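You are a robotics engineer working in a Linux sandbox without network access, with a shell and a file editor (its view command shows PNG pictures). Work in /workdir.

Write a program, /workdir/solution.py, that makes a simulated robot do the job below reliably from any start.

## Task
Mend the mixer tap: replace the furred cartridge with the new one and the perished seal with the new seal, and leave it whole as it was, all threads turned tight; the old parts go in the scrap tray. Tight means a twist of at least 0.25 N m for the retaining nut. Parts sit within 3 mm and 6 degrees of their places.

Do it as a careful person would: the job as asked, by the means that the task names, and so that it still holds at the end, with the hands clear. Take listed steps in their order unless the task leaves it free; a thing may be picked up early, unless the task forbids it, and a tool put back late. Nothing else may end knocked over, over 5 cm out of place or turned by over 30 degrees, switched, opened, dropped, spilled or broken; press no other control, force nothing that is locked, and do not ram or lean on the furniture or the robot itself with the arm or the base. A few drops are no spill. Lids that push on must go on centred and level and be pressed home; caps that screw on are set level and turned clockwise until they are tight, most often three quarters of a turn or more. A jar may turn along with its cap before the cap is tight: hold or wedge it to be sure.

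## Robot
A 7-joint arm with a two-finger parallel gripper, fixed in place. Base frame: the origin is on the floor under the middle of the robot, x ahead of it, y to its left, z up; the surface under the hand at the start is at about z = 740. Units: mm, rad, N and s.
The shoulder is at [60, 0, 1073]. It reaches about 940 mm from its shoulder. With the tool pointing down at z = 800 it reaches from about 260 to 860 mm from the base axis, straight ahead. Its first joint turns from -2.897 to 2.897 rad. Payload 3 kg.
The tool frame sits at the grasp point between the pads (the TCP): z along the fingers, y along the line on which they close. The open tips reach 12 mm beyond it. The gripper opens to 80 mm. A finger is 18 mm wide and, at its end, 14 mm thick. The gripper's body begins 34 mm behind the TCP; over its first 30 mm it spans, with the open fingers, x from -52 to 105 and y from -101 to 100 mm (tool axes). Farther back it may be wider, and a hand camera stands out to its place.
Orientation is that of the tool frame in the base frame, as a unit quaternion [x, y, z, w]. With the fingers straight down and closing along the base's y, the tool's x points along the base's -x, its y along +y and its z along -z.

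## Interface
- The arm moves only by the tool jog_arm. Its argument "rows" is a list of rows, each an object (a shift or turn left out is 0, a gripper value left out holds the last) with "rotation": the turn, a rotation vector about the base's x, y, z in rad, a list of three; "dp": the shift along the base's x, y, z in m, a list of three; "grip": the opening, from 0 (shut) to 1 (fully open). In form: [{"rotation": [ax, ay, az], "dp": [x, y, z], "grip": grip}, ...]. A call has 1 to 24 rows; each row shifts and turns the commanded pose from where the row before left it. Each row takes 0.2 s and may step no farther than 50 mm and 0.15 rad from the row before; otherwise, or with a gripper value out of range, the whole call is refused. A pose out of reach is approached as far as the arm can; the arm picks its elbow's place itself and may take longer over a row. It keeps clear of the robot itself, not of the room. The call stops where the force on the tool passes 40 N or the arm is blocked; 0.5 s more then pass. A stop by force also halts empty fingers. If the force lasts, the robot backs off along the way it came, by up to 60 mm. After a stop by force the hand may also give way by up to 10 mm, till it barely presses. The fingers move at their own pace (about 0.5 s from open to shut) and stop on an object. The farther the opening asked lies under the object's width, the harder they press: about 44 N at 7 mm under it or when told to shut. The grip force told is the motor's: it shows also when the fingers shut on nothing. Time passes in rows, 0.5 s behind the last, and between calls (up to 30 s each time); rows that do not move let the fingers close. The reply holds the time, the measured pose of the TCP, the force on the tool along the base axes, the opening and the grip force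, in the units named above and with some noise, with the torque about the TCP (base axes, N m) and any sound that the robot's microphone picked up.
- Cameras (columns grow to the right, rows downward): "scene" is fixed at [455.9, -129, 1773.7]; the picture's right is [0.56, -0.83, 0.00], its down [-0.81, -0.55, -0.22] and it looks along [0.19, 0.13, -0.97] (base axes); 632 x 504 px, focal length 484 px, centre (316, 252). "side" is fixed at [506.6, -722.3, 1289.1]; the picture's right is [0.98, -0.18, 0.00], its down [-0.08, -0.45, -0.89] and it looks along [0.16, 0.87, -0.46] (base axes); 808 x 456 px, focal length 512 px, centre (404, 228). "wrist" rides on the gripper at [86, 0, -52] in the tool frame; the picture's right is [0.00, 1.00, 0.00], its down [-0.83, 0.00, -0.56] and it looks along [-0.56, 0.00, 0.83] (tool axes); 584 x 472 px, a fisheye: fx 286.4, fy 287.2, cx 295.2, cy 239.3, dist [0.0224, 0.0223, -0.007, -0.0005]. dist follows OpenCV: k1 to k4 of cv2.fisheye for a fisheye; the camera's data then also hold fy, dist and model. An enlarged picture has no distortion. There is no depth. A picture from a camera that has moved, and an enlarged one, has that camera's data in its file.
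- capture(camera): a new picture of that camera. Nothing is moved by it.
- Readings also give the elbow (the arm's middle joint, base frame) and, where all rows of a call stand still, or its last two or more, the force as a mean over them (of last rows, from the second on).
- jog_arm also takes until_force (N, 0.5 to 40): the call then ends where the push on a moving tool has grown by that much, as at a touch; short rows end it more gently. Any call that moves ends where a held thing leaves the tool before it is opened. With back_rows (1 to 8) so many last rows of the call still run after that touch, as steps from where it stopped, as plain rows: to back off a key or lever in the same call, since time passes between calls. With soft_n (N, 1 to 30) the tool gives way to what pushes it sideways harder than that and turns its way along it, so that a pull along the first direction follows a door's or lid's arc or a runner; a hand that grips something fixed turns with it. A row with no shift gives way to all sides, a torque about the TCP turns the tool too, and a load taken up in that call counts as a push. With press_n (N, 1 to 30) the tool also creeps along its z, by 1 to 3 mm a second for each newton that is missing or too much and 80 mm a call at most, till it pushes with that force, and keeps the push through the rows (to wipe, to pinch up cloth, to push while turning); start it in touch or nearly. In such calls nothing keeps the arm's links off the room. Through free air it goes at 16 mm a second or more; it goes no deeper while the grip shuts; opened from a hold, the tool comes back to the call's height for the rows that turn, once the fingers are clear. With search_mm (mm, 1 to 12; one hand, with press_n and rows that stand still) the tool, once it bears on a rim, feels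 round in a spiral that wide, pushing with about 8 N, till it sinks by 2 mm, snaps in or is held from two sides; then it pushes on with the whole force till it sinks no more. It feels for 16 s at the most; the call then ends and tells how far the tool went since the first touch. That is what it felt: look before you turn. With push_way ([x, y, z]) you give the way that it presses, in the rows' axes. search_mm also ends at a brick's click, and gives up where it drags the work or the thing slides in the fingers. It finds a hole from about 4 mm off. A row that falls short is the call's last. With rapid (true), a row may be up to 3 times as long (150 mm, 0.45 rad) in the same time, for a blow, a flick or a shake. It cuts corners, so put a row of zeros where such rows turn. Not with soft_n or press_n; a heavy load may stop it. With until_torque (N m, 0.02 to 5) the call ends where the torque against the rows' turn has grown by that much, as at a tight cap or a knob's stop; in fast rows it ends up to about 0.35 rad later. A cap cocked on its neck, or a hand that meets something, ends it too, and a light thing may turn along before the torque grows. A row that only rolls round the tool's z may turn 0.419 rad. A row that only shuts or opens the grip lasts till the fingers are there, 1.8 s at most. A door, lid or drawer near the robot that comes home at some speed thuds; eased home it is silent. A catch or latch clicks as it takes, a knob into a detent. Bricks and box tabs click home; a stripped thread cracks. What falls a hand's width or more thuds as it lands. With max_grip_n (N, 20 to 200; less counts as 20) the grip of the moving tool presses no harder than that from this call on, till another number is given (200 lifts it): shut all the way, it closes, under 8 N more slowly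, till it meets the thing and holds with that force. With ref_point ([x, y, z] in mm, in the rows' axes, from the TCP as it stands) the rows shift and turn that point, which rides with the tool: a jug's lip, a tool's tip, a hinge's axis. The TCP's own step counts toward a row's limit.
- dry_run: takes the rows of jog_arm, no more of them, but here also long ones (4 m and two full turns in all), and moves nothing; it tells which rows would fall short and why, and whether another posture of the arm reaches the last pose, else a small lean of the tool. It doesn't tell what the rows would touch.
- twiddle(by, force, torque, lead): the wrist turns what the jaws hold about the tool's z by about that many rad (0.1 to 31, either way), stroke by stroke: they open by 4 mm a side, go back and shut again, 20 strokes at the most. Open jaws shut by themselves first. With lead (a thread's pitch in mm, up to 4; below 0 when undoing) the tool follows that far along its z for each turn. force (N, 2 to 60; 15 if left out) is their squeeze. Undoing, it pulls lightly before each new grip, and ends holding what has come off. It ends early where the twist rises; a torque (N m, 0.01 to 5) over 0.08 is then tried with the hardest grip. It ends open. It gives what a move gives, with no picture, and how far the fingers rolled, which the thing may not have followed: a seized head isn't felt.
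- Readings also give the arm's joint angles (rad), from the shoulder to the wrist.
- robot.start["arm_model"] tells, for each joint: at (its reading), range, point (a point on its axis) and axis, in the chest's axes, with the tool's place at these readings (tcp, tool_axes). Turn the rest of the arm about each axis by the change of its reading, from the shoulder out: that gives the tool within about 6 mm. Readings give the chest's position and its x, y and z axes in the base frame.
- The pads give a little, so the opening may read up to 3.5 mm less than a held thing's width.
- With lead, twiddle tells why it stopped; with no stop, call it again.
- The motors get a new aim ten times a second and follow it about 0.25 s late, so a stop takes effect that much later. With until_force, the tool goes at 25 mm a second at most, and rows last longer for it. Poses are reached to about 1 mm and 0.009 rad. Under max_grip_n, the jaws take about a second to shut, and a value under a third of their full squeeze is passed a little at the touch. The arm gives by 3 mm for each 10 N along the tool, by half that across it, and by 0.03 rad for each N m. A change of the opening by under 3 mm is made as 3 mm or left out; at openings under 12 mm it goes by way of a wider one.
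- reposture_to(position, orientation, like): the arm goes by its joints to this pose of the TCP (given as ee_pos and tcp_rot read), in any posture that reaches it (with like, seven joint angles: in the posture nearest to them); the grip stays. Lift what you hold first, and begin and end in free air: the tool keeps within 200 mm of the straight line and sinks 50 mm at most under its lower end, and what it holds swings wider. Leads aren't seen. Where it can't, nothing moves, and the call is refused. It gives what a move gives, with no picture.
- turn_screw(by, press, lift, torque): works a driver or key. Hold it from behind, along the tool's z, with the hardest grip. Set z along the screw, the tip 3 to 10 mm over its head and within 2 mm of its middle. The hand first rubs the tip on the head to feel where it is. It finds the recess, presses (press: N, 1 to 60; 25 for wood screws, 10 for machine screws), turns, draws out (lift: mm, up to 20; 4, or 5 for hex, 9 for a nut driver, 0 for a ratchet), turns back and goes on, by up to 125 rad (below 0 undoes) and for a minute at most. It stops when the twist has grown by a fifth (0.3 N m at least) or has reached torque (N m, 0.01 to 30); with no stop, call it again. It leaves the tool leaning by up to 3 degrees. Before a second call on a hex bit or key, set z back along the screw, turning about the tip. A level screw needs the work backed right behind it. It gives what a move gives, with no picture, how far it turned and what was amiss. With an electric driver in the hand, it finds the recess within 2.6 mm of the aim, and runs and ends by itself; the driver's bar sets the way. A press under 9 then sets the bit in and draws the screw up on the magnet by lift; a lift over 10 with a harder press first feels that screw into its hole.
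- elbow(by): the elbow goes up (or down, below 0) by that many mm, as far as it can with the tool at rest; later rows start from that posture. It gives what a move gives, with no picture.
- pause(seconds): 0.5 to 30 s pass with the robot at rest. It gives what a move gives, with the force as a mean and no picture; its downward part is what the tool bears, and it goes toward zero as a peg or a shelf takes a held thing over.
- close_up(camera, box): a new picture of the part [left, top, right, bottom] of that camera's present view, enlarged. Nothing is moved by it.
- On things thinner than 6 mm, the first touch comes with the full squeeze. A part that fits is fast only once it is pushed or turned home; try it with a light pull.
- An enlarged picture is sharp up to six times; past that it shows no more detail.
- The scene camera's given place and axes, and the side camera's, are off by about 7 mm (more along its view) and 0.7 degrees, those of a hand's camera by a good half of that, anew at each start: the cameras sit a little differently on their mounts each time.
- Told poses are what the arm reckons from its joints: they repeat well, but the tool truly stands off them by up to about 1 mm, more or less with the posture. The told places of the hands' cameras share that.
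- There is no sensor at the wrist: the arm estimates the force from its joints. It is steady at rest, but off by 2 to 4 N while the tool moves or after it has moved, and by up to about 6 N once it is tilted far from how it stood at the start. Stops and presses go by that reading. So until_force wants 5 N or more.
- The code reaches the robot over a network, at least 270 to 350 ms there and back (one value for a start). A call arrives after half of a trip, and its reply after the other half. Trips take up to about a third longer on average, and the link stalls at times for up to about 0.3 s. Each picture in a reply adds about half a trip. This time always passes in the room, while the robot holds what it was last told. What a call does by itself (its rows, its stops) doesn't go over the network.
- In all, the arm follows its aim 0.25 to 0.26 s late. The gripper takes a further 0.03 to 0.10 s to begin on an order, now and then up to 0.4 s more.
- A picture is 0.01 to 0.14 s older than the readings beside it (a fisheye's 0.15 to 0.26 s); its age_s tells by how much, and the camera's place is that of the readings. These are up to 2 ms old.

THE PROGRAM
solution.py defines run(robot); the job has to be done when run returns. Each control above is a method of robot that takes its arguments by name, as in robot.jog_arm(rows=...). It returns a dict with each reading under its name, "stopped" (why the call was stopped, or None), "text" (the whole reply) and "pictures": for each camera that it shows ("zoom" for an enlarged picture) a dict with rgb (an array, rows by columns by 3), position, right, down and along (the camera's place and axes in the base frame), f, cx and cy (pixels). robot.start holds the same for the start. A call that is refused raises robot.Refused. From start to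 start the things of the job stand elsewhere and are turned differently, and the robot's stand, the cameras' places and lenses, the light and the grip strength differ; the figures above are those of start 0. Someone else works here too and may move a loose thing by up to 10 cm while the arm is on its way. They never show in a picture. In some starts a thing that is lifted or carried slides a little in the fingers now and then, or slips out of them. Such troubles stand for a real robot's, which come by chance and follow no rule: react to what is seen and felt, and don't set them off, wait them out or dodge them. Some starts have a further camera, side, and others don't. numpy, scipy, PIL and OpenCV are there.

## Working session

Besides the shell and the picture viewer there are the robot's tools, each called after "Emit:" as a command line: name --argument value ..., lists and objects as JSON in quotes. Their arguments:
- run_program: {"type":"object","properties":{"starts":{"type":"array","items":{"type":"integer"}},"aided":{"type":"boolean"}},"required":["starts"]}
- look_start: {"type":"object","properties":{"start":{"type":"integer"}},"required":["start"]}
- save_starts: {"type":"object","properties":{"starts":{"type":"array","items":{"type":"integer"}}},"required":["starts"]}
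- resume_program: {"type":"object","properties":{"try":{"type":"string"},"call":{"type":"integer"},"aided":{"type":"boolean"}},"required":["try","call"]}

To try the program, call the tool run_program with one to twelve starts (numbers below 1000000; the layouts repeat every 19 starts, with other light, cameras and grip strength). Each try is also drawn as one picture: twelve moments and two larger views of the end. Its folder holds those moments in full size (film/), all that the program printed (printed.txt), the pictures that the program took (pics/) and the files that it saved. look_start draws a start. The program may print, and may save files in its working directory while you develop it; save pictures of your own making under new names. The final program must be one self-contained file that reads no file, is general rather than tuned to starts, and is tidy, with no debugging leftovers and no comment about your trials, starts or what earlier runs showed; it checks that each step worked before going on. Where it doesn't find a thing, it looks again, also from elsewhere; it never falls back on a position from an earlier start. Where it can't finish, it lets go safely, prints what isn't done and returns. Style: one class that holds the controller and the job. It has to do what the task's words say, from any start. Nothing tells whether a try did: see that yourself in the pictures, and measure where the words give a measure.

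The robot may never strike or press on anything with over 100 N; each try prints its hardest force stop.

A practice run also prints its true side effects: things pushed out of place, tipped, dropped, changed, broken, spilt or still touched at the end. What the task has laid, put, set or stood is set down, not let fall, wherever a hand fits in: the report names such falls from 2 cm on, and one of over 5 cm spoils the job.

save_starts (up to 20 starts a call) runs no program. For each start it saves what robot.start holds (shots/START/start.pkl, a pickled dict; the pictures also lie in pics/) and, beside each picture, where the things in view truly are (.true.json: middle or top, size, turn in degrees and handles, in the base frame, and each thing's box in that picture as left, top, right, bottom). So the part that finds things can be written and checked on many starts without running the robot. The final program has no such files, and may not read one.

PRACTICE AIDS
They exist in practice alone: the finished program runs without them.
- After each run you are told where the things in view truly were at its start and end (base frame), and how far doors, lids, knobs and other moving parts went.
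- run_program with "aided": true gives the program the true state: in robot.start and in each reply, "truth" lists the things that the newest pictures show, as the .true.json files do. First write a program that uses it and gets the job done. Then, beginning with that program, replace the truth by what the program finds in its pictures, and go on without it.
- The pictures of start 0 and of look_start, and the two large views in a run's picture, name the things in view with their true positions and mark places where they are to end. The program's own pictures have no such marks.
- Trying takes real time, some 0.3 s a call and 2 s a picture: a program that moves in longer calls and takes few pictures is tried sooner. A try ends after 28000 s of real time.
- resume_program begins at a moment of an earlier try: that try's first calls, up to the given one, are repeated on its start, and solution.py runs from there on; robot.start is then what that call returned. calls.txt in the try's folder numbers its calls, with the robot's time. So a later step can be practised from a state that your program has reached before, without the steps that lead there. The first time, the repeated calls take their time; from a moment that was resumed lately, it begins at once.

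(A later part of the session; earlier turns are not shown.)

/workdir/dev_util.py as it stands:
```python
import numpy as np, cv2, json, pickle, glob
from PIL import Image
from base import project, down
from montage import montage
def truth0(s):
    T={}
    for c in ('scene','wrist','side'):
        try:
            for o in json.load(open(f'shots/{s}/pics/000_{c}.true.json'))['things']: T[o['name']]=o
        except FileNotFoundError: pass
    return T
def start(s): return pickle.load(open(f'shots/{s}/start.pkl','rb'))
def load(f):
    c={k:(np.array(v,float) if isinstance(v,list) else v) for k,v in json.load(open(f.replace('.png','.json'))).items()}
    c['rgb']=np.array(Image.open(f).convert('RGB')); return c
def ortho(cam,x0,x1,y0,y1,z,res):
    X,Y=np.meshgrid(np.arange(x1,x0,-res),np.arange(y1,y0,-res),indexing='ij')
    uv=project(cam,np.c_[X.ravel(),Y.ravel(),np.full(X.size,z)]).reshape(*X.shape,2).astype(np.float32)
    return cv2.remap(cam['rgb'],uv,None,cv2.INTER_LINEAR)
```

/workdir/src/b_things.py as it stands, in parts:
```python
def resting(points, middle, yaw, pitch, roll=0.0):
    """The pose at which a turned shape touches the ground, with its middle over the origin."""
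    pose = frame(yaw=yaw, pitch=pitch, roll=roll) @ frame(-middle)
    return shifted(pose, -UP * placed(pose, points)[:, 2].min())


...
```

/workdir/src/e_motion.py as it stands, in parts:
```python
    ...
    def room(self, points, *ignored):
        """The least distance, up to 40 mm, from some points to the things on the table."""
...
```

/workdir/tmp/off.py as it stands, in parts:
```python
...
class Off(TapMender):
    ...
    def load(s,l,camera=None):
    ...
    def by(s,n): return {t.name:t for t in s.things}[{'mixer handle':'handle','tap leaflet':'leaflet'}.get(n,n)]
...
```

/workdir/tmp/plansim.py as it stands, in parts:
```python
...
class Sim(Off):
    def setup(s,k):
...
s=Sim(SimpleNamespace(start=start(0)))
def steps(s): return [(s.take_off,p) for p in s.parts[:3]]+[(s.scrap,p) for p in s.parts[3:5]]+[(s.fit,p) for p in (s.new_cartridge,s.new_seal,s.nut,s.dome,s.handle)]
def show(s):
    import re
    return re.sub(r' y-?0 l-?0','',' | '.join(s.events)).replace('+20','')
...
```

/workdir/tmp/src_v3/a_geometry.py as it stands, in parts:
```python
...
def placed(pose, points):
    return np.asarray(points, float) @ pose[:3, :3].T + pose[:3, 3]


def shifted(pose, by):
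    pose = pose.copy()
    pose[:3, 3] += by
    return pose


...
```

Emit:
run_program --starts '[31,32,33,34,35,36,37,38,39,40,41,42]'

```text
start 31: the program ran to its end; ended at 959 s after 319 calls; force stops 0; side effects: none; picture: runs/036_start31/film.png
truly, at the start (base frame, mm): new cartridge middle [773.0, 12.0, 776.0], turned 78.0 degrees; new seal middle [787.0, -163.0, 765.0], turned -82.0 degrees; trim dome middle [788.0, 140.0, 873.0], turned -90.0 degrees; mixer handle middle [759.0, 140.0, 902.0], turned -90.0 degrees; scrap top [680.0, 292.0, 744.0], turned -62.0 degrees
truly, at the end (base frame, mm): new cartridge middle [788.0, 139.0, 870.0], turned 16.0 degrees; new seal middle [789.0, 139.0, 872.0], turned -82.0 degrees; trim dome middle [788.0, 140.0, 873.0], turned -91.0 degrees; mixer handle middle [759.0, 140.0, 902.0], turned -90.0 degrees; furred cartridge middle [686.0, 275.0, 780.0], turned -122.0 degrees; perished seal middle [670.0, 306.0, 746.0], turned -122.0 degrees; scrap top [679.0, 290.0, 744.0], turned -62.0 degrees; scrap tray middle [679.0, 290.0, 754.0], turned -62.0 degrees
Setback: the fingers missed the retaining nut.
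The tap is mended.

start 32: the program ran to its end; ended at 870 s after 299 calls; force stops 0; side effects: none; picture: runs/036_start32/film.png
truly, at the start (base frame, mm): new cartridge middle [625.0, -199.0, 776.0], turned 9.0 degrees; new seal middle [663.0, -98.0, 765.0], turned -106.0 degrees; trim dome middle [738.0, 90.0, 873.0], turned -90.0 degrees; mixer handle middle [709.0, 90.0, 902.0], turned -90.0 degrees; scrap top [715.0, 325.0, 744.0], turned -92.0 degrees; spares block middle [671.0, -71.0, 753.0], turned -106.0 degrees
truly, at the end (base frame, mm): new cartridge middle [737.0, 90.0, 870.0], turned 10.0 degrees; new seal middle [737.0, 90.0, 872.0], turned -106.0 degrees; trim dome middle [738.0, 90.0, 873.0], turned -90.0 degrees; mixer handle middle [709.0, 90.0, 902.0], turned -90.0 degrees; furred cartridge middle [720.0, 342.0, 780.0], turned -92.0 degrees; perished seal middle [721.0, 304.0, 746.0], turned -32.0 degrees; scrap top [720.0, 323.0, 744.0], turned -92.0 degrees; scrap tray middle [720.0, 323.0, 754.0], turned -92.0 degrees
The tap is mended.

start 33: the program ran to its end; ended at 897 s after 295 calls; force stops 0; side effects: none; picture: runs/036_start33/film.png
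truly, at the start (base frame, mm): new cartridge middle [762.0, -455.0, 776.0], turned -84.0 degrees; new seal middle [436.0, -536.0, 765.0], turned -121.0 degrees; trim dome middle [656.0, -458.0, 873.0], turned -135.0 degrees; mixer handle middle [636.0, -438.0, 902.0], turned -135.0 degrees; scrap top [744.0, -324.0, 744.0], turned -121.0 degrees
truly, at the end (base frame, mm): new cartridge middle [656.0, -458.0, 870.0], turned -100.0 degrees; new seal middle [656.0, -457.0, 872.0], turned -120.0 degrees; trim dome middle [656.0, -458.0, 873.0], turned -120.0 degrees; mixer handle middle [636.0, -438.0, 902.0], turned -135.0 degrees; furred cartridge middle [734.0, -340.0, 780.0], turned -91.0 degrees; perished seal middle [752.0, -311.0, 746.0], turned 178.0 degrees; scrap top [745.0, -324.0, 744.0], turned -121.0 degrees
The tap is mended.

start 34: the program ran to its end; ended at 880 s after 301 calls; force stops 0; side effects: none; picture: runs/036_start34/film.png
truly, at the start (base frame, mm): new cartridge middle [859.0, -23.0, 776.0], turned 24.0 degrees; new seal middle [732.0, -131.0, 765.0], turned -77.0 degrees; trim dome middle [738.0, 140.0, 873.0], turned -90.0 degrees; mixer handle middle [709.0, 140.0, 902.0], turned -90.0 degrees; scrap top [628.0, 323.0, 744.0], turned -74.0 degrees
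truly, at the end (base frame, mm): new cartridge middle [739.0, 140.0, 870.0], turned 29.0 degrees; new seal middle [739.0, 141.0, 872.0], turned -75.0 degrees; trim dome middle [738.0, 140.0, 873.0], turned -90.0 degrees; mixer handle middle [709.0, 140.0, 902.0], turned -90.0 degrees; furred cartridge middle [622.0, 340.0, 780.0], turned -104.0 degrees; perished seal middle [634.0, 301.0, 746.0], turned -134.0 degrees; scrap top [628.0, 323.0, 744.0], turned -74.0 degrees; scrap tray middle [628.0, 323.0, 754.0], turned -74.0 degrees
The tap is mended.

start 35: the program ran to its end; ended at 849 s after 297 calls; force stops 0; side effects: none; picture: runs/036_start35/film.png
truly, at the start (base frame, mm): new cartridge middle [789.0, -127.0, 776.0], turned -63.0 degrees; new seal middle [663.0, -205.0, 765.0], turned -75.0 degrees; trim dome middle [788.0, 90.0, 873.0], turned -90.0 degrees; mixer handle middle [759.0, 90.0, 902.0], turned -90.0 degrees; scrap top [801.0, 300.0, 744.0], turned -94.0 degrees
truly, at the end (base frame, mm): new cartridge middle [787.0, 90.0, 870.0], turned -61.0 degrees; new seal middle [787.0, 89.0, 872.0], turned -75.0 degrees; trim dome middle [788.0, 90.0, 873.0], turned -90.0 degrees; mixer handle middle [759.0, 90.0, 902.0], turned -90.0 degrees; furred cartridge middle [799.0, 267.0, 780.0], turned -93.0 degrees; perished seal middle [806.0, 302.0, 746.0], turned -94.0 degrees; scrap top [802.0, 302.0, 744.0], turned -94.0 degrees
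The tap is mended.

start 36: the program ran to its end; ended at 866 s after 303 calls; force stops 0; side effects: none; picture: runs/036_start36/film.png
truly, at the start (base frame, mm): new cartridge middle [539.0, 142.0, 776.0], turned 51.0 degrees; new seal middle [659.0, -208.0, 765.0], turned -72.0 degrees; trim dome middle [688.0, 40.0, 873.0], turned -90.0 degrees; mixer handle middle [659.0, 40.0, 902.0], turned -90.0 degrees; scrap top [699.0, 315.0, 744.0], turned -111.0 degrees
truly, at the end (base frame, mm): new cartridge middle [688.0, 40.0, 870.0], turned 67.0 degrees; new seal middle [689.0, 41.0, 872.0], turned -73.0 degrees; trim dome middle [688.0, 40.0, 873.0], turned -78.0 degrees; mixer handle middle [659.0, 40.0, 902.0], turned -90.0 degrees; furred cartridge middle [705.0, 330.0, 780.0], turned -88.0 degrees; perished seal middle [691.0, 296.0, 746.0], turned -51.0 degrees; scrap top [700.0, 315.0, 744.0], turned -111.0 degrees; scrap tray middle [700.0, 315.0, 754.0], turned -111.0 degrees
The tap is mended.

start 37: the program ran to its end; ended at 870 s after 298 calls; force stops 0; side effects: none; picture: runs/036_start37/film.png
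truly, at the start (base frame, mm): new cartridge middle [697.0, 34.0, 776.0], turned -33.0 degrees; new seal middle [827.0, -168.0, 765.0], turned -56.0 degrees; trim dome middle [788.0, 140.0, 873.0], turned -90.0 degrees; mixer handle middle [759.0, 140.0, 902.0], turned -90.0 degrees; scrap top [736.0, 327.0, 744.0], turned -60.0 degrees
truly, at the end (base frame, mm): new cartridge middle [789.0, 140.0, 870.0], turned -95.0 degrees; new seal middle [788.0, 140.0, 872.0], turned -55.0 degrees; trim dome middle [788.0, 140.0, 873.0], turned -90.0 degrees; mixer handle middle [759.0, 140.0, 902.0], turned -90.0 degrees; furred cartridge middle [747.0, 312.0, 780.0], turned -91.0 degrees; perished seal middle [726.0, 349.0, 746.0], turned -121.0 degrees; scrap top [738.0, 331.0, 744.0], turned -61.0 degrees
The tap is mended.

start 38: the program ran to its end; ended at 879 s after 300 calls; force stops 0; side effects: none; picture: runs/036_start38/film.png
truly, at the start (base frame, mm): new cartridge middle [637.0, -55.0, 776.0], turned 141.0 degrees; new seal middle [639.0, -239.0, 765.0], turned -99.0 degrees; trim dome middle [738.0, 40.0, 873.0], turned -90.0 degrees; mixer handle middle [709.0, 40.0, 902.0], turned -90.0 degrees; scrap top [763.0, 310.0, 744.0], turned -92.0 degrees
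truly, at the end (base frame, mm): new cartridge middle [738.0, 39.0, 870.0], turned 81.0 degrees; new seal middle [737.0, 39.0, 872.0], turned -100.0 degrees; trim dome middle [738.0, 40.0, 873.0], turned -90.0 degrees; mixer handle middle [709.0, 40.0, 902.0], turned -90.0 degrees; furred cartridge middle [767.0, 330.0, 780.0], turned -91.0 degrees; perished seal middle [768.0, 294.0, 746.0], turned -151.0 degrees; scrap top [768.0, 313.0, 744.0], turned -91.0 degrees
The tap is mended.

start 39: the program ran to its end; ended at 860 s after 301 calls; force stops 0; side effects: none; picture: runs/036_start39/film.png
truly, at the start (base frame, mm): new cartridge middle [627.0, -241.0, 776.0], turned -157.0 degrees; new seal middle [597.0, -152.0, 765.0], turned -127.0 degrees; trim dome middle [688.0, 40.0, 873.0], turned -90.0 degrees; mixer handle middle [659.0, 40.0, 902.0], turned -90.0 degrees; scrap top [699.0, 355.0, 744.0], turned -68.0 degrees
truly, at the end (base frame, mm): new cartridge middle [688.0, 40.0, 870.0], turned -158.0 degrees; new seal middle [688.0, 39.0, 872.0], turned -128.0 degrees; trim dome middle [688.0, 40.0, 873.0], turned -91.0 degrees; mixer handle middle [659.0, 40.0, 902.0], turned -90.0 degrees; furred cartridge middle [711.0, 322.0, 780.0], turned -98.0 degrees; perished seal middle [694.0, 369.0, 746.0], turned -127.0 degrees; scrap top [698.0, 353.0, 744.0], turned -68.0 degrees; scrap tray middle [698.0, 353.0, 754.0], turned -68.0 degrees
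The tap is mended.

start 40: the program ran to its end; ended at 1412 s after 419 calls; force stops 0; side effects: none; picture: runs/036_start40/film.png
truly, at the start (base frame, mm): new cartridge middle [772.0, -61.0, 776.0], turned 175.0 degrees; new seal middle [669.0, -153.0, 765.0], turned -82.0 degrees; trim dome middle [788.0, 90.0, 873.0], turned -90.0 degrees; mixer handle middle [759.0, 90.0, 902.0], turned -90.0 degrees; scrap top [778.0, 352.0, 744.0], turned -85.0 degrees
truly, at the end (base frame, mm): new cartridge middle [788.0, 90.0, 870.0], turned 173.0 degrees; new seal middle [787.0, 90.0, 872.0], turned -80.0 degrees; trim dome middle [788.0, 90.0, 873.0], turned -90.0 degrees; mixer handle middle [759.0, 90.0, 902.0], turned -89.0 degrees; furred cartridge middle [781.0, 318.0, 780.0], turned -85.0 degrees; perished seal middle [780.0, 352.0, 746.0], turned -85.0 degrees; scrap top [779.0, 352.0, 744.0], turned -85.0 degrees
Setback: the retaining nut slipped out of the fingers.
Setback: the handle slipped out of the fingers.
The tap is mended.

start 41: the program ran to its end; ended at 863 s after 303 calls; force stops 0; side effects: none; picture: runs/036_start41/film.png
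truly, at the start (base frame, mm): new cartridge middle [742.0, -118.0, 776.0], turned -127.0 degrees; new seal middle [617.0, -126.0, 765.0], turned -58.0 degrees; trim dome middle [738.0, 40.0, 873.0], turned -90.0 degrees; mixer handle middle [709.0, 40.0, 902.0], turned -90.0 degrees; scrap top [630.0, 220.0, 744.0], turned -94.0 degrees; spares block middle [602.0, -103.0, 753.0], turned -58.0 degrees
truly, at the end (base frame, mm): new cartridge middle [737.0, 40.0, 870.0], turned -127.0 degrees; new seal middle [737.0, 40.0, 872.0], turned -58.0 degrees; trim dome middle [738.0, 40.0, 873.0], turned -90.0 degrees; mixer handle middle [709.0, 40.0, 902.0], turned -90.0 degrees; furred cartridge middle [625.0, 204.0, 780.0], turned -94.0 degrees; perished seal middle [627.0, 240.0, 746.0], turned -34.0 degrees; scrap top [627.0, 223.0, 744.0], turned -94.0 degrees; scrap tray middle [627.0, 223.0, 754.0], turned -94.0 degrees; spares block middle [602.0, -102.0, 753.0], turned -58.0 degrees
The tap is mended.

start 42: the program ran to its end; ended at 872 s after 302 calls; force stops 0; side effects: none; picture: runs/036_start42/film.png
truly, at the start (base frame, mm): new cartridge middle [719.0, -293.0, 776.0], turned 151.0 degrees; new seal middle [649.0, -326.0, 765.0], turned -82.0 degrees; trim dome middle [688.0, -10.0, 873.0], turned -90.0 degrees; mixer handle middle [659.0, -10.0, 902.0], turned -90.0 degrees; scrap top [631.0, 231.0, 744.0], turned -78.0 degrees; spares block middle [644.0, -298.0, 753.0], turned -82.0 degrees
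truly, at the end (base frame, mm): new cartridge middle [689.0, -10.0, 870.0], turned 151.0 degrees; new seal middle [689.0, -10.0, 872.0], turned -79.0 degrees; trim dome middle [688.0, -10.0, 873.0], turned -90.0 degrees; mixer handle middle [659.0, -10.0, 902.0], turned -90.0 degrees; furred cartridge middle [633.0, 211.0, 780.0], turned -77.0 degrees; perished seal middle [625.0, 251.0, 746.0], turned -138.0 degrees; scrap top [630.0, 230.0, 744.0], turned -78.0 degrees; scrap tray middle [630.0, 230.0, 754.0], turned -78.0 degrees
The tap is mended.
```

View /workdir/runs/036_start40/film.png

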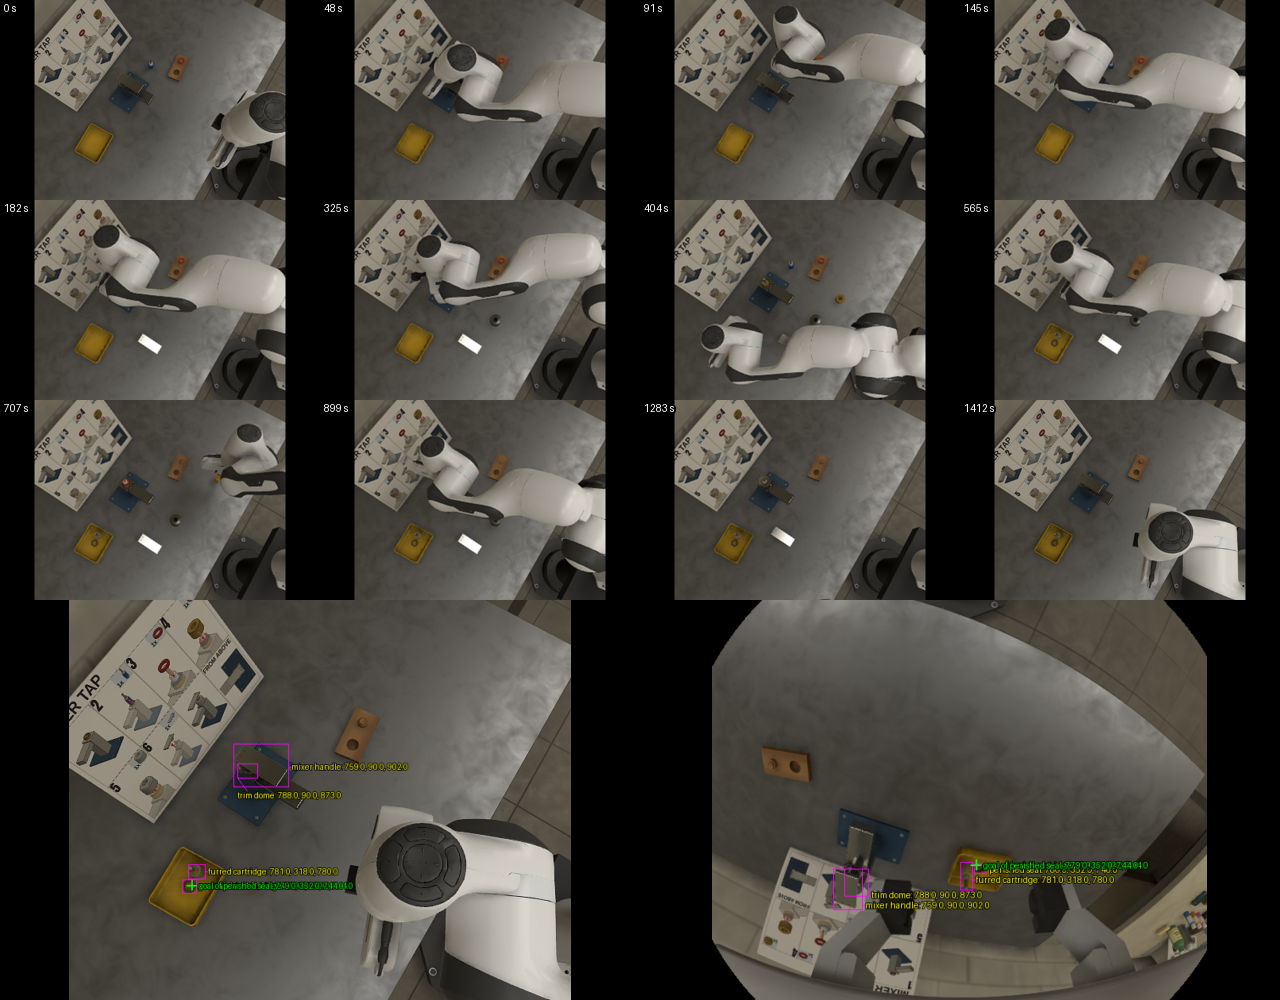

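View /workdir/runs/036_start31/film.png

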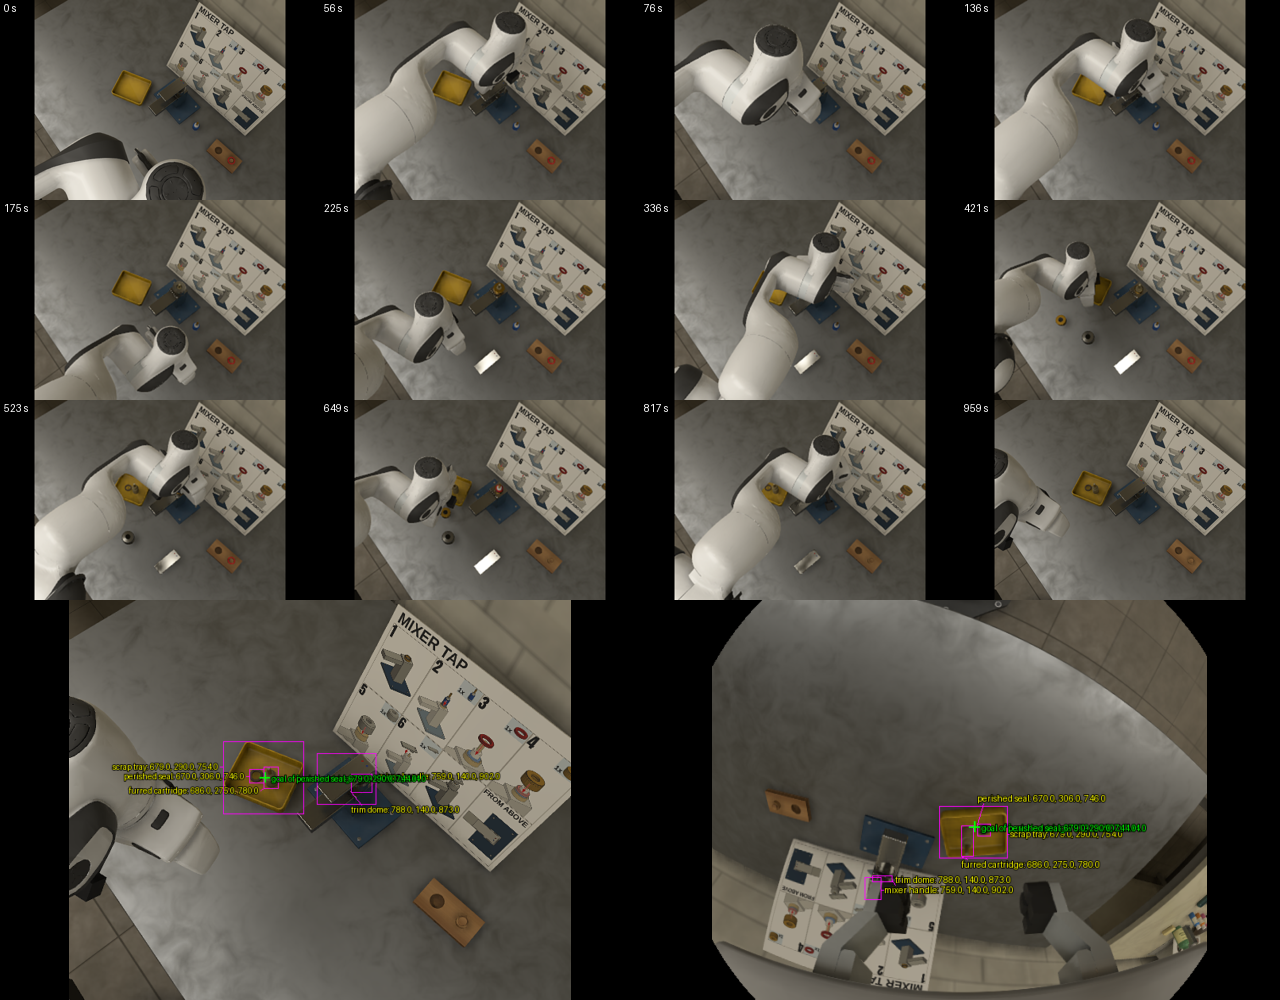

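```bash
cd /workdir; ls runs/036_start31 runs/036_start31/film; ls runs/036_start31/pics | grep png | tr '\n' ' '; echo; cat runs/036_start31/calls.txt | awk '{printf "%s:%s:%s ", $1,$2,$4}' | cut -c1-7000
```

```text
runs/036_start31:
calls.txt
film
film.png
pics
printed.txt
solution.py

runs/036_start31/film:
00_0s.png
01_56s.png
02_76s.png
03_136s.png
04_175s.png
05_225s.png
06_336s.png
07_421s.png
08_523s.png
09_649s.png
10_817s.png
11_959s.png
000_scene.png 000_side.png 000_wrist.png 003_wrist.png 007_wrist.png 011_wrist.png 016_wrist.png 021_wrist.png 026_wrist.png 030_wrist.png 034_wrist.png 038_wrist.png 043_zoom.png 048_zoom.png 052_zoom.png 065_zoom.png 074_zoom.png 077_zoom.png 091_zoom.png 099_zoom.png 102_zoom.png 122_zoom.png 129_zoom.png 132_zoom.png 145_wrist.png 148_zoom.png 154_wrist.png 157_zoom.png 160_zoom.png 172_wrist.png 175_zoom.png 182_wrist.png 185_zoom.png 188_zoom.png 199_zoom.png 208_zoom.png 211_wrist.png 214_zoom.png 226_zoom.png 235_zoom.png 238_zoom.png 249_zoom.png 252_zoom.png 255_wrist.png 258_zoom.png 262_zoom.png 273_zoom.png 281_zoom.png 284_zoom.png 300_zoom.png 303_zoom.png 315_zoom.png 325_zoom.png 328_zoom.png 340_zoom.png 348_zoom.png 351_wrist.png 354_zoom.png 358_zoom.png 
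1:2.3:jog_arm 2:3.3:jog_arm 3:3.6:capture 4:36.4:jog_arm 5:37.5:jog_arm 6:37.8:capture 7:45.0:jog_arm 8:46.1:jog_arm 9:46.4:capture 10:47.0:dry_run 11:49.7:jog_arm 12:50.7:jog_arm 13:51.1:capture 14:51.7:dry_run 15:55.8:jog_arm 16:56.8:jog_arm 17:57.1:capture 18:63.1:jog_arm 19:64.7:jog_arm 20:65.7:jog_arm 21:66.0:capture 22:70.3:jog_arm 23:71.4:jog_arm 24:71.8:capture 25:75.9:jog_arm 26:77.0:jog_arm 27:77.3:capture 28:84.7:jog_arm 29:85.8:jog_arm 30:86.2:capture 31:93.8:jog_arm 32:94.8:jog_arm 33:95.9:jog_arm 34:96.3:close_up 35:115.2:jog_arm 36:116.6:jog_arm 37:117.7:jog_arm 38:118.1:close_up 39:136.3:jog_arm 40:137.4:jog_arm 41:137.7:close_up 42:140.1:jog_arm 43:142.2:jog_arm 44:145.2:jog_arm 45:147.5:jog_arm 46:149.1:jog_arm 47:150.9:jog_arm 48:152.5:jog_arm 49:155.1:jog_arm 50:160.0:jog_arm 51:161.1:jog_arm 52:161.5:close_up 53:165.8:jog_arm 54:169.5:jog_arm 55:171.1:jog_arm 56:172.7:jog_arm 57:174.7:jog_arm 58:175.7:jog_arm 59:176.1:close_up 60:181.6:jog_arm 61:182.7:jog_arm 62:183.0:close_up 63:192.1:jog_arm 64:194.0:jog_arm 65:196.8:jog_arm 66:199.1:jog_arm 67:200.7:jog_arm 68:202.5:jog_arm 69:204.0:jog_arm 70:207.4:jog_arm 71:213.5:jog_arm 72:214.6:jog_arm 73:214.9:close_up 74:216.4:jog_arm 75:219.9:jog_arm 76:221.6:jog_arm 77:223.2:jog_arm 78:225.2:jog_arm 79:226.2:jog_arm 80:226.5:close_up 81:230.9:jog_arm 82:232.0:jog_arm 83:232.4:close_up 84:240.8:jog_arm 85:242.8:jog_arm 86:245.8:jog_arm 87:248.0:jog_arm 88:249.7:jog_arm 89:318.6:twiddle 90:336.3:twiddle 91:337.7:jog_arm 92:339.6:jog_arm 93:341.4:jog_arm 94:342.8:jog_arm 95:345.4:jog_arm 96:352.1:jog_arm 97:357.4:jog_arm 98:358.5:jog_arm 99:358.8:close_up 100:360.5:jog_arm 101:363.8:jog_arm 102:365.2:jog_arm 103:366.8:jog_arm 104:368.8:jog_arm 105:369.8:jog_arm 106:370.1:close_up 107:375.1:jog_arm 108:376.1:jog_arm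 109:376.4:close_up 110:391.9:jog_arm 111:393.8:jog_arm 112:396.6:jog_arm 113:398.8:jog_arm 114:400.5:jog_arm 115:402.3:jog_arm 116:404.0:jog_arm 117:406.8:jog_arm 118:410.2:jog_arm 119:411.3:jog_arm 120:411.6:capture 121:415.2:jog_arm 122:416.3:jog_arm 123:416.6:close_up 124:420.9:jog_arm 125:422.5:jog_arm 126:424.2:jog_arm 127:425.2:jog_arm 128:425.5:capture 129:428.7:jog_arm 130:429.7:jog_arm 131:430.1:close_up 132:435.1:jog_arm 133:436.2:jog_arm 134:436.5:close_up 135:439.9:jog_arm 136:441.8:jog_arm 137:444.8:jog_arm 138:447.0:jog_arm 139:448.6:jog_arm 140:450.5:jog_arm 141:452.3:jog_arm 142:454.9:jog_arm 143:458.2:jog_arm 144:459.2:jog_arm 145:459.6:capture 146:462.6:jog_arm 147:463.7:jog_arm 148:464.1:close_up 149:468.3:jog_arm 150:471.9:jog_arm 151:473.5:jog_arm 152:475.1:jog_arm 153:476.2:jog_arm 154:476.5:capture 155:479.8:jog_arm 156:480.8:jog_arm 157:481.2:close_up 158:486.4:jog_arm 159:487.5:jog_arm 160:487.8:close_up 161:490.7:jog_arm 162:494.4:jog_arm 163:497.3:jog_arm 164:499.6:jog_arm 165:501.2:jog_arm 166:502.9:jog_arm 167:504.4:jog_arm 168:510.0:jog_arm 169:511.1:jog_arm 170:511.5:close_up 171:516.2:jog_arm 172:520.1:jog_arm 173:523.1:jog_arm 174:525.3:jog_arm 175:526.9:jog_arm 176:528.8:jog_arm 177:529.8:jog_arm 178:530.2:close_up 179:534.6:jog_arm 180:535.6:jog_arm 181:536.0:capture 182:540.1:jog_arm 183:541.2:jog_arm 184:541.5:close_up 185:547.8:jog_arm 186:549.8:jog_arm 187:552.6:jog_arm 188:554.9:jog_arm 189:556.5:jog_arm 190:558.2:jog_arm 191:559.7:jog_arm 192:564.6:jog_arm 193:567.1:jog_arm 194:568.1:jog_arm 195:568.5:close_up 196:570.4:jog_arm 197:574.6:jog_arm 198:577.8:jog_arm 199:579.4:jog_arm 200:581.0:jog_arm 201:583.0:jog_arm 202:584.0:jog_arm 203:584.4:close_up 204:590.6:jog_arm 205:591.6:jog_arm 206:592.0:close_up 207:600.4:jog_arm 208:602.6:jog_arm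 209:605.4:jog_arm 210:607.7:jog_arm 211:609.5:jog_arm 212:611.4:jog_arm 213:613.2:jog_arm 214:615.4:jog_arm 215:616.4:jog_arm 216:616.8:close_up 217:620.8:jog_arm 218:621.9:jog_arm 219:622.3:close_up 220:627.9:jog_arm 221:629.0:jog_arm 222:629.5:capture 223:634.4:jog_arm 224:635.5:jog_arm 225:635.8:close_up 226:647.5:jog_arm 227:648.6:jog_arm 228:648.9:close_up 229:660.3:jog_arm 230:664.4:jog_arm 231:667.4:jog_arm 232:669.6:jog_arm 233:671.3:jog_arm 234:673.0:jog_arm 235:674.5:jog_arm 236:678.8:jog_arm 237:681.5:jog_arm 238:682.5:jog_arm 239:682.8:close_up 240:684.4:jog_arm 241:689.0:jog_arm 242:690.6:jog_arm 243:692.3:jog_arm 244:694.6:jog_arm 245:695.6:jog_arm 246:696.0:close_up 247:698.4:jog_arm 248:699.4:jog_arm 249:699.8:close_up 250:701.6:jog_arm 251:703.4:jog_arm 252:706.2:jog_arm 253:708.5:jog_arm 254:774.6:twiddle 255:807.0:twiddle 256:808.7:jog_arm 257:815.1:jog_arm 258:816.6:jog_arm 259:818.2:jog_arm 260:819.9:jog_arm 261:823.7:jog_arm 262:824.9:jog_arm 263:825.3:close_up 264:829.9:jog_arm 265:831.0:jog_arm 266:831.3:close_up 267:842.7:jog_arm 268:844.7:jog_arm 269:847.8:jog_arm 270:850.0:jog_arm 271:851.6:jog_arm 272:853.4:jog_arm 273:854.8:jog_arm 274:860.1:jog_arm 275:862.7:jog_arm 276:863.8:jog_arm 277:864.2:close_up 278:865.8:jog_arm 279:869.3:jog_arm 280:880.1:jog_arm 281:881.6:jog_arm 282:884.8:jog_arm 283:887.4:jog_arm 284:889.0:jog_arm 285:890.9:jog_arm 286:892.0:jog_arm 287:892.4:close_up 288:897.6:jog_arm 289:898.6:jog_arm 290:899.0:close_up 291:901.3:jog_arm 292:903.4:jog_arm 293:906.3:jog_arm 294:908.5:jog_arm 295:910.1:jog_arm 296:911.8:jog_arm 297:913.4:jog_arm 298:918.8:jog_arm 299:921.4:jog_arm 300:922.4:jog_arm 301:922.7:close_up 302:927.2:jog_arm 303:929.9:jog_arm 304:933.4:jog_arm 305:935.4:jog_arm 306:937.1:jog_arm 307:939.1:jog_arm 308:940.1:jog_arm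 309:940.4:close_up 310:944.1:jog_arm 311:945.2:jog_arm 312:945.6:capture 313:949.6:jog_arm 314:950.6:jog_arm 315:951.0:close_up 316:953.1:jog_arm 317:954.2:jog_arm 318:954.5:close_up 319:959.3:jog_arm 
```

```bash
cd /workdir; python3 - <<'EOF'
from PIL import Image, ImageDraw
d='runs/036_start31/pics/'
names=['132_zoom','238_zoom','249_zoom','255_wrist','258_zoom','300_zoom']
W=400
im=Image.new('RGB',(W*3,W*2))
for i,n in enumerate(names):
    p=Image.open(d+n+'.png').convert('RGB'); p.thumbnail((W,W)); ImageDraw.Draw(p).text((4,4),n,fill=(0,255,0)); im.paste(p,(i%3*W,i//3*W))
im.save('tmp/m31.png')
EOF
```

```text
(no output)
```

View /workdir/tmp/m31.png

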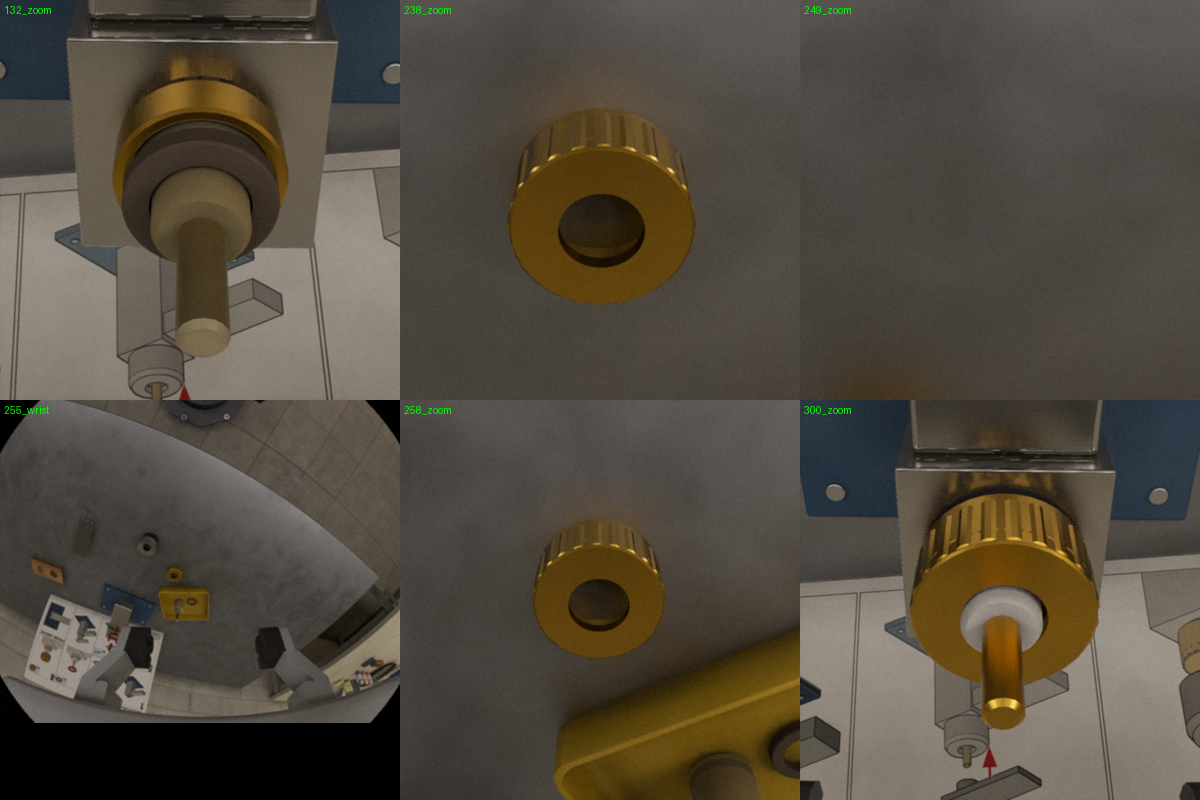

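```bash
cd /workdir; cmp solution.py tmp/final_036.py && echo same; cat tmp/off.py | head -40; sed -n 1,70p tmp/cover.py; grep '^##' runs/035_start23/trace.txt | tail -6 | cut -c1-160
```

```text
same
import sys,time,pickle,glob; sys.path.insert(0,'/workdir')
from montage import montage
from dev_util import truth0,start
from PIL import Image
exec(''.join(open(f).read() for f in sorted(glob.glob('/workdir/src/[a-y]_*.py'))))
np.set_printoptions(precision=1,suppress=True,linewidth=200)
class Off(TapMender):
    def note(s,*a,**k): pass
    def can_follow(s,*a): return True
    def load(s,l,camera=None):
        s.reading=dict(ee_pos=l['p'],tcp_rot=l['q'],gripper_width=l['w']); s.aim=s.tool
        p=l['pic']; camera=camera or l.get('camera') or ('wrist' if norm(p['position']-s.tool[:3,3])<130 else 'scene')
        if 'poses' in l:
            s.mount,s.table,s.grey,s.hold=l['mount'],l['table'],dict(l['grey']),l['hold']; s.held=l['held'] and s.by(l['held'])
            for t in s.things: t.pose=l['poses'][t.name]
        s.grey.setdefault(camera,np.median(p['rgb'][p['rgb'].max(2)>20],axis=0)); v=s.view(p,camera)
        if v.dist is not None and camera=='wrist': s.wide=v
        return v
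    def reset(s):
        s.grey={}; s.mount=np.eye(4); s.held=None
        for t in s.things: t.pose=None
    def by(s,n): return {t.name:t for t in s.things}[{'mixer handle':'handle','tap leaflet':'leaflet'}.get(n,n)]
    def draw(s,item,pose,view,o=None,c=(0,255,0)):
        o=view.rgb.astype(np.uint8) if o is None else o
        for u,v in s.trace(item,pose,view)[1]: cv2.circle(o,(int(u*16),int(v*16)),18,c,-1,cv2.LINE_AA,4)
        return o
t0=time.time(); m=Off(SimpleNamespace(start=start(0)))
RUNS=[f'runs/015_start{s}' for s in (1,2,3,5,10,14)]+[f'runs/016_start{s}' for s in (0,4,6,7,9,12,13,16)]
M=pickle.load(open('tmp/mounts.pkl','rb'))
def log(r): return pickle.load(open(r+'/log.pkl','rb'))
from plansim import *
seed,N=int(sys.argv[1]),int(sys.argv[2]); only=sys.argv[3:] 
for i in range(seed,seed+N):
    rng=np.random.default_rng(i); k=int(rng.integers(19)); s.setup(k); j=int(rng.choice([5,5,6,7,8,9,9,4,3,0])); f,p=steps(s)[j]
    for n,pose in pickle.load(open(f'tmp/st{k}.pkl','rb'))[j].items(): s.by(n).pose=pose
    tilts=np.round([r[2,2] for r in p.rests],2); tl=rng.choice(np.unique(tilts))
    if p.shape is CARTRIDGE: tl=0
    while 1:
        xy=(rng.uniform(-170,70),rng.uniform(-120,120),0); r=p.rests[rng.choice(np.nonzero(tilts==tl)[0])]
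        p.pose=shifted(r,placed(s.tap.pose,xy)); s.ground(p)
        if s.room(placed(p.pose,p.skin),p)>-0.3 and (p.pose[2,3]-r[2,3]<741 or abs(xy[0])<55 and abs(xy[1])<79): break
    d=f"{i} L{k} {f.__name__} {p.name} t{np.degrees(np.arccos(tl)):.0f} {np.round(xy[:2])} h{np.degrees(heading(r[:,2 if p.round else 0])):.0f}"
    t0=time.time()
    try: f(p); ok='ok'
    except (RuntimeError,AssertionError) as e: ok='FAIL '+str(e)
    print(d,ok,f'{time.time()-t0:.0f}s',show(s),flush=True)
## 484 418 SETBACK the hand can't get at the new seal
## 487 418 confirm new seal [523.8 162.5 754.9] tilt 90 ERR [0.8 0.5 0.9] 90 0.87
## 487 422 SETBACK the hand can't get at the new seal
## 490 422 confirm new seal [523.8 162.6 754.9] tilt 90 ERR [0.8 0.6 0.9] 90 0.86
## 490 426 SETBACK the hand can't get at the new seal
## 491 426 END 1338.5
```

```bash
cd /workdir; python3 - <<'EOF'
import ast,re,collections
src=open('solution.py').read(); t=ast.parse(src)
words=collections.Counter(re.findall(r'[A-Za-z_]\w*',re.sub(r'#.*|"""(.|\n)*?"""','',src)))
names=set()
for n in ast.walk(t):
    if isinstance(n,(ast.FunctionDef,ast.ClassDef)): names.add(n.name)
    if isinstance(n,ast.Name) and isinstance(n.ctx,ast.Store): names.add(n.id)
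    if isinstance(n,ast.Attribute) and isinstance(n.ctx,ast.Store): names.add(n.attr)
    if isinstance(n,ast.alias): names.add(n.asname or n.name)
    if isinstance(n,ast.arg): names.add(n.arg)
print('used once:',[n for n in names if words[n]<2])
for f in ast.walk(t):
    if isinstance(f,ast.FunctionDef):
        st={n.id for n in ast.walk(f) if isinstance(n,ast.Name) and isinstance(n.ctx,ast.Store)}|{a.arg for a in f.args.args}
        ld={n.id for n in ast.walk(f) if isinstance(n,ast.Name) and isinstance(n.ctx,ast.Load)}
        if st-ld-{'_'}: print(f.name, st-ld-{'_'})
print([c.name for c in ast.walk(t) if isinstance(c,ast.ClassDef)])
EOF
grep -n -i -E "truth|DEV|open\(|pickle|note\(|trial|earlier|debug|print\(" solution.py
```

```text
used once: ['__init__', 'run']
['TapMender']
1416:                print(f"Setback: {trouble}.")
1440:        print(f"Not done: {', '.join(step[0] for step in steps)}." if steps else "The tap is mended.")
```

```bash
cd /workdir; cat tmp/plansim.py; cat > tmp/edge.py <<'EOF'
from plansim import *
for i in range(8):
    rng=np.random.default_rng(i); k=int(rng.integers(19)); s.setup(k); j=int([6,3][i%2]); f,p=steps(s)[j]
    for n,pose in pickle.load(open(f'tmp/st{k}.pkl','rb'))[j].items(): s.by(n).pose=pose
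    while 1:
        xy=(rng.uniform(-260,-60),rng.uniform(-200,200),0); r=resting(p.skin,p.middle,rng.uniform(0,6.28),np.pi/2-0.003)
        p.pose=shifted(r,placed(s.tap.pose,xy))
        if s.room(placed(p.pose,p.skin),p)>30 and abs(xy[1])>70: break
    t0=time.time()
    try: f(p); ok='ok'
    except (RuntimeError,AssertionError) as e: ok='FAIL '+str(e)
    print(i,k,p.name,np.round(xy),ok,f'{time.time()-t0:.0f}s',show(s),flush=True)
EOF
PYTHONPATH=tmp timeout 550 python3 tmp/edge.py
```

```text
from off import *
import traceback,os
LF=pickle.load(open('tmp/lf.pkl','rb')) if os.path.exists('tmp/lf.pkl') else {}
class Sim(Off):
    def setup(s,k):
        s.reset(); T=truth0(k); s.reading=dict(start(k)); s.aim=s.tool; s.table=740; s.events=[]
        s.load(dict(p=s.reading['ee_pos'],q=s.reading['tcp_rot'],w=80,pic=s.reading['pictures']['wrist']))
        t=T['mixer handle']; y=np.radians(t['yaw']+90)
        s.tap.pose=frame([*t['centre'][:2],740],y)@frame((29,0,0))
        for p in s.parts[:5]: p.pose=s.seat_of(p)
        def put(it,n,dy=0,pitch=0):
            t=T[n]; it.pose=shifted(resting(it.skin,it.middle,np.radians(t['yaw']+dy),pitch),[*(t.get('centre') or t['top'])[:2],740])
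        put(s.tray,'scrap'); put(s.new_cartridge,'new cartridge')
        t=T['new seal']; s.block.pose=frame([*t['centre'][:2],740],np.radians(t['yaw']))@frame((-28,0,0))
        if k not in LF:
            for c in ('scene','wrist','side'):
                v=s.load(dict(p=s.reading['ee_pos'],q=s.reading['tcp_rot'],w=80,pic=start(k)['pictures'][c]),c)
                LF[k]=next(iter(s.scan(s.leaflet,v,placed(s.tap.pose,[220,0,0]),480)),None)
                if LF[k] is not None: break
            pickle.dump(LF,open('tmp/lf.pkl','wb'))
        s.leaflet.pose=LF[k]
        s.new_seal.pose=s.block.pose@frame(PEG)
    def set(s,pose): s.reading['ee_pos']=pose[:3,3].copy(); s.reading['tcp_rot']=Rotation.from_matrix(pose[:3,:3]).as_quat()
    def command(s,name,**k):
        s.set(s.aim)
        return 'come off torque asked for' if name=='twiddle' else ''
    def grip(s,o): s.reading['gripper_width']=s.w if o==0 else min(o,80)
    def tag(s,pose): c=s.coordinates(pose); return f' y{np.degrees(c[3]):.0f} l{-np.degrees(c[4]):.0f}'+('!' if s.bend(pose)[1]+s.bend(pose)[0]/2<.1 and abs(c[4])>.3 else '')
    def take(s,part,g):
        s.w=g.width-.5; s.events.append(f'{part.name.split()[-1][:4]}{s.tag(g.pose)} w{g.width:.0f}+{g.opening-g.width:.0f}'); super().take(part,g)
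        d=norm((s.aim-g.pose)[:2,3])
        if d>1: s.events[-1]+=f' drag{d:.0f}'
    def note(s,*a,**k):
        if a[0]=='drag': s.w=a[4]-10; s.events.append(f'DRAG y{np.degrees(a[2][3]):.0f} l{-np.degrees(a[2][4]):.0f} {a[3][:2].round()}')
        if a[0]=='push': s.way=a[3]; s.events.append(f'push y{np.degrees(a[2][3]):.0f} l{-np.degrees(a[2][4]):.0f} {a[3][:2].round()}')
    def push(s,part,strokes):
        s.w=0; p=part.pose; super().push(part,strokes); part.pose=shifted(p,s.way-8*unit(s.way))
        if len(strokes)==1 and part is s.handle: part.pose=shifted(resting(part.skin,part.middle,heading(p[:,0]),-.23),[*middle_of(part)[:2],740])
        s.ground(part)
    def ground(s,part):
        part.pose=shifted(part.pose,UP*(740-placed(part.pose,part.skin)[:,2].min()))
        while distance(TAP[:1],placed(inv(s.tap.pose)@part.pose,part.skin)).min()<0: part.pose=shifted(part.pose,UP)
    def drag(s,part):
        r=super().drag(part); s.ground(part); return r
    def release(s):
        p=s.held; super().release()
        if p in (s.nut,s.dome) and not s.on_tap(p.pose):
            c=p.pose[2,2]; p.pose=shifted(resting(p.skin,p.middle,heading(p.pose[:,2]),0 if c>.5 else np.pi if c<-.5 else np.pi/2),[*middle_of(p)[:2],740])
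    def unwind(s): pass
    def locate(s,part):
        n=len(list(islice(s.close_views(part,middle_of(part),50),2))); assert n==2,'views'
    def look_closely(s,*a): pass
    def evidence(s,it,v,*a): return v and super().evidence(it,v,*a)
    def set_down(s,goal):
        s.travel(s.over(goal,14)); s.move(goal); s.events[-1]+=f'>{goal[0,3]:.0f},{goal[1,3]:.0f}{s.tag(goal)}'
        if s.held is s.handle and (goal@s.hold)[2,0]>.9: s.swing_down(); s.events[-1]+=f' swing z{s.tool[2,3]:.0f}'
        s.release()
    def scrap(s,part): goal=s.fetch(part,s.tray_targets); s.travel(s.over(goal,70)); s.set_down(goal)
    def fit(s,part): goal=s.fetch(part,s.seat_targets); s.travel(s.over(goal,30)); s.move(goal); s.events[-1]+=f'>FIT{s.tag(goal)}'; s.release()
s=Sim(SimpleNamespace(start=start(0)))
def steps(s): return [(s.take_off,p) for p in s.parts[:3]]+[(s.scrap,p) for p in s.parts[3:5]]+[(s.fit,p) for p in (s.new_cartridge,s.new_seal,s.nut,s.dome,s.handle)]
def show(s):
    import re
    return re.sub(r' y-?0 l-?0','',' | '.join(s.events)).replace('+20','')
if __name__=='__main__':
  for k in map(int,sys.argv[1:]):
    t0=time.time()
    try:
        s.setup(k); ST=[]
        for f,p in steps(s): ST.append({t.name:t.pose for t in s.things}); f(p)
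        pickle.dump(ST,open(f'tmp/st{k}.pkl','wb'))
    except Exception as e: s.events.append('FAIL '+repr(e)+traceback.format_exc()[-300:])
    print(k,round(time.time()-t0),show(s),flush=True)Traceback (most recent call last):
  File "/workdir/tmp/edge.py", line 1, in <module>
    from plansim import *
  File "/workdir/tmp/plansim.py", line 1, in <module>
    from off import *
  File "/workdir/tmp/off.py", line 3, in <module>
    from dev_util import truth0,start
  File "/workdir/dev_util.py", line 1, in <module>
    import numpy as np, cv2, json, pickle, glob
ModuleNotFoundError: No module named 'cv2'
```

```bash
cd /workdir; timeout 550 python3 tmp/edge.py
```

```text
0 16 new seal [-206. -184.    0.] ok 5s seal y186 l35 w28>467,-190 y-0 l-32 | seal y-0 l5 w28>FIT y-60 l-18
1 8 perished seal [-102.  -79.    0.] ok 8s DRAG y90 l17 [-25. -75.] | seal y-17 l3 w28>608,318 y74 l-41
2 15 new seal [-200.  126.    0.] ok 12s seal y213 l-6 w28>494,-140 y0 l-50 | seal y-0 l9 w28>498,-140 y-0 l-37 | seal w28>FIT
3 15 perished seal [-213.  121.    0.] ok 4s seal y29 l-2 w28>620,351 y106 l-46
4 13 new seal [-158.  190.    0.] ok 7s seal y209 l3 w28>473,-190 y-0 l-41 | seal y-0 l28! w28>FIT y0 l-18
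5 12 perished seal [ -84. -174.    0.] ok 8s DRAG y-15 l-0 [-25. -50.] | seal y64 l35 w28>688,275 y88 l-32
6 8 new seal [-64. 131.   0.] ok 9s seal y103 l-6 w28>406,-237 y-60 l-50 | seal y-60 l9 w28>408,-240 y-0 l-37 | seal w28>FIT
7 17 perished seal [-81. 110.   0.] ok 2s seal y81 l-49 w28>696,301 y39 l18
```

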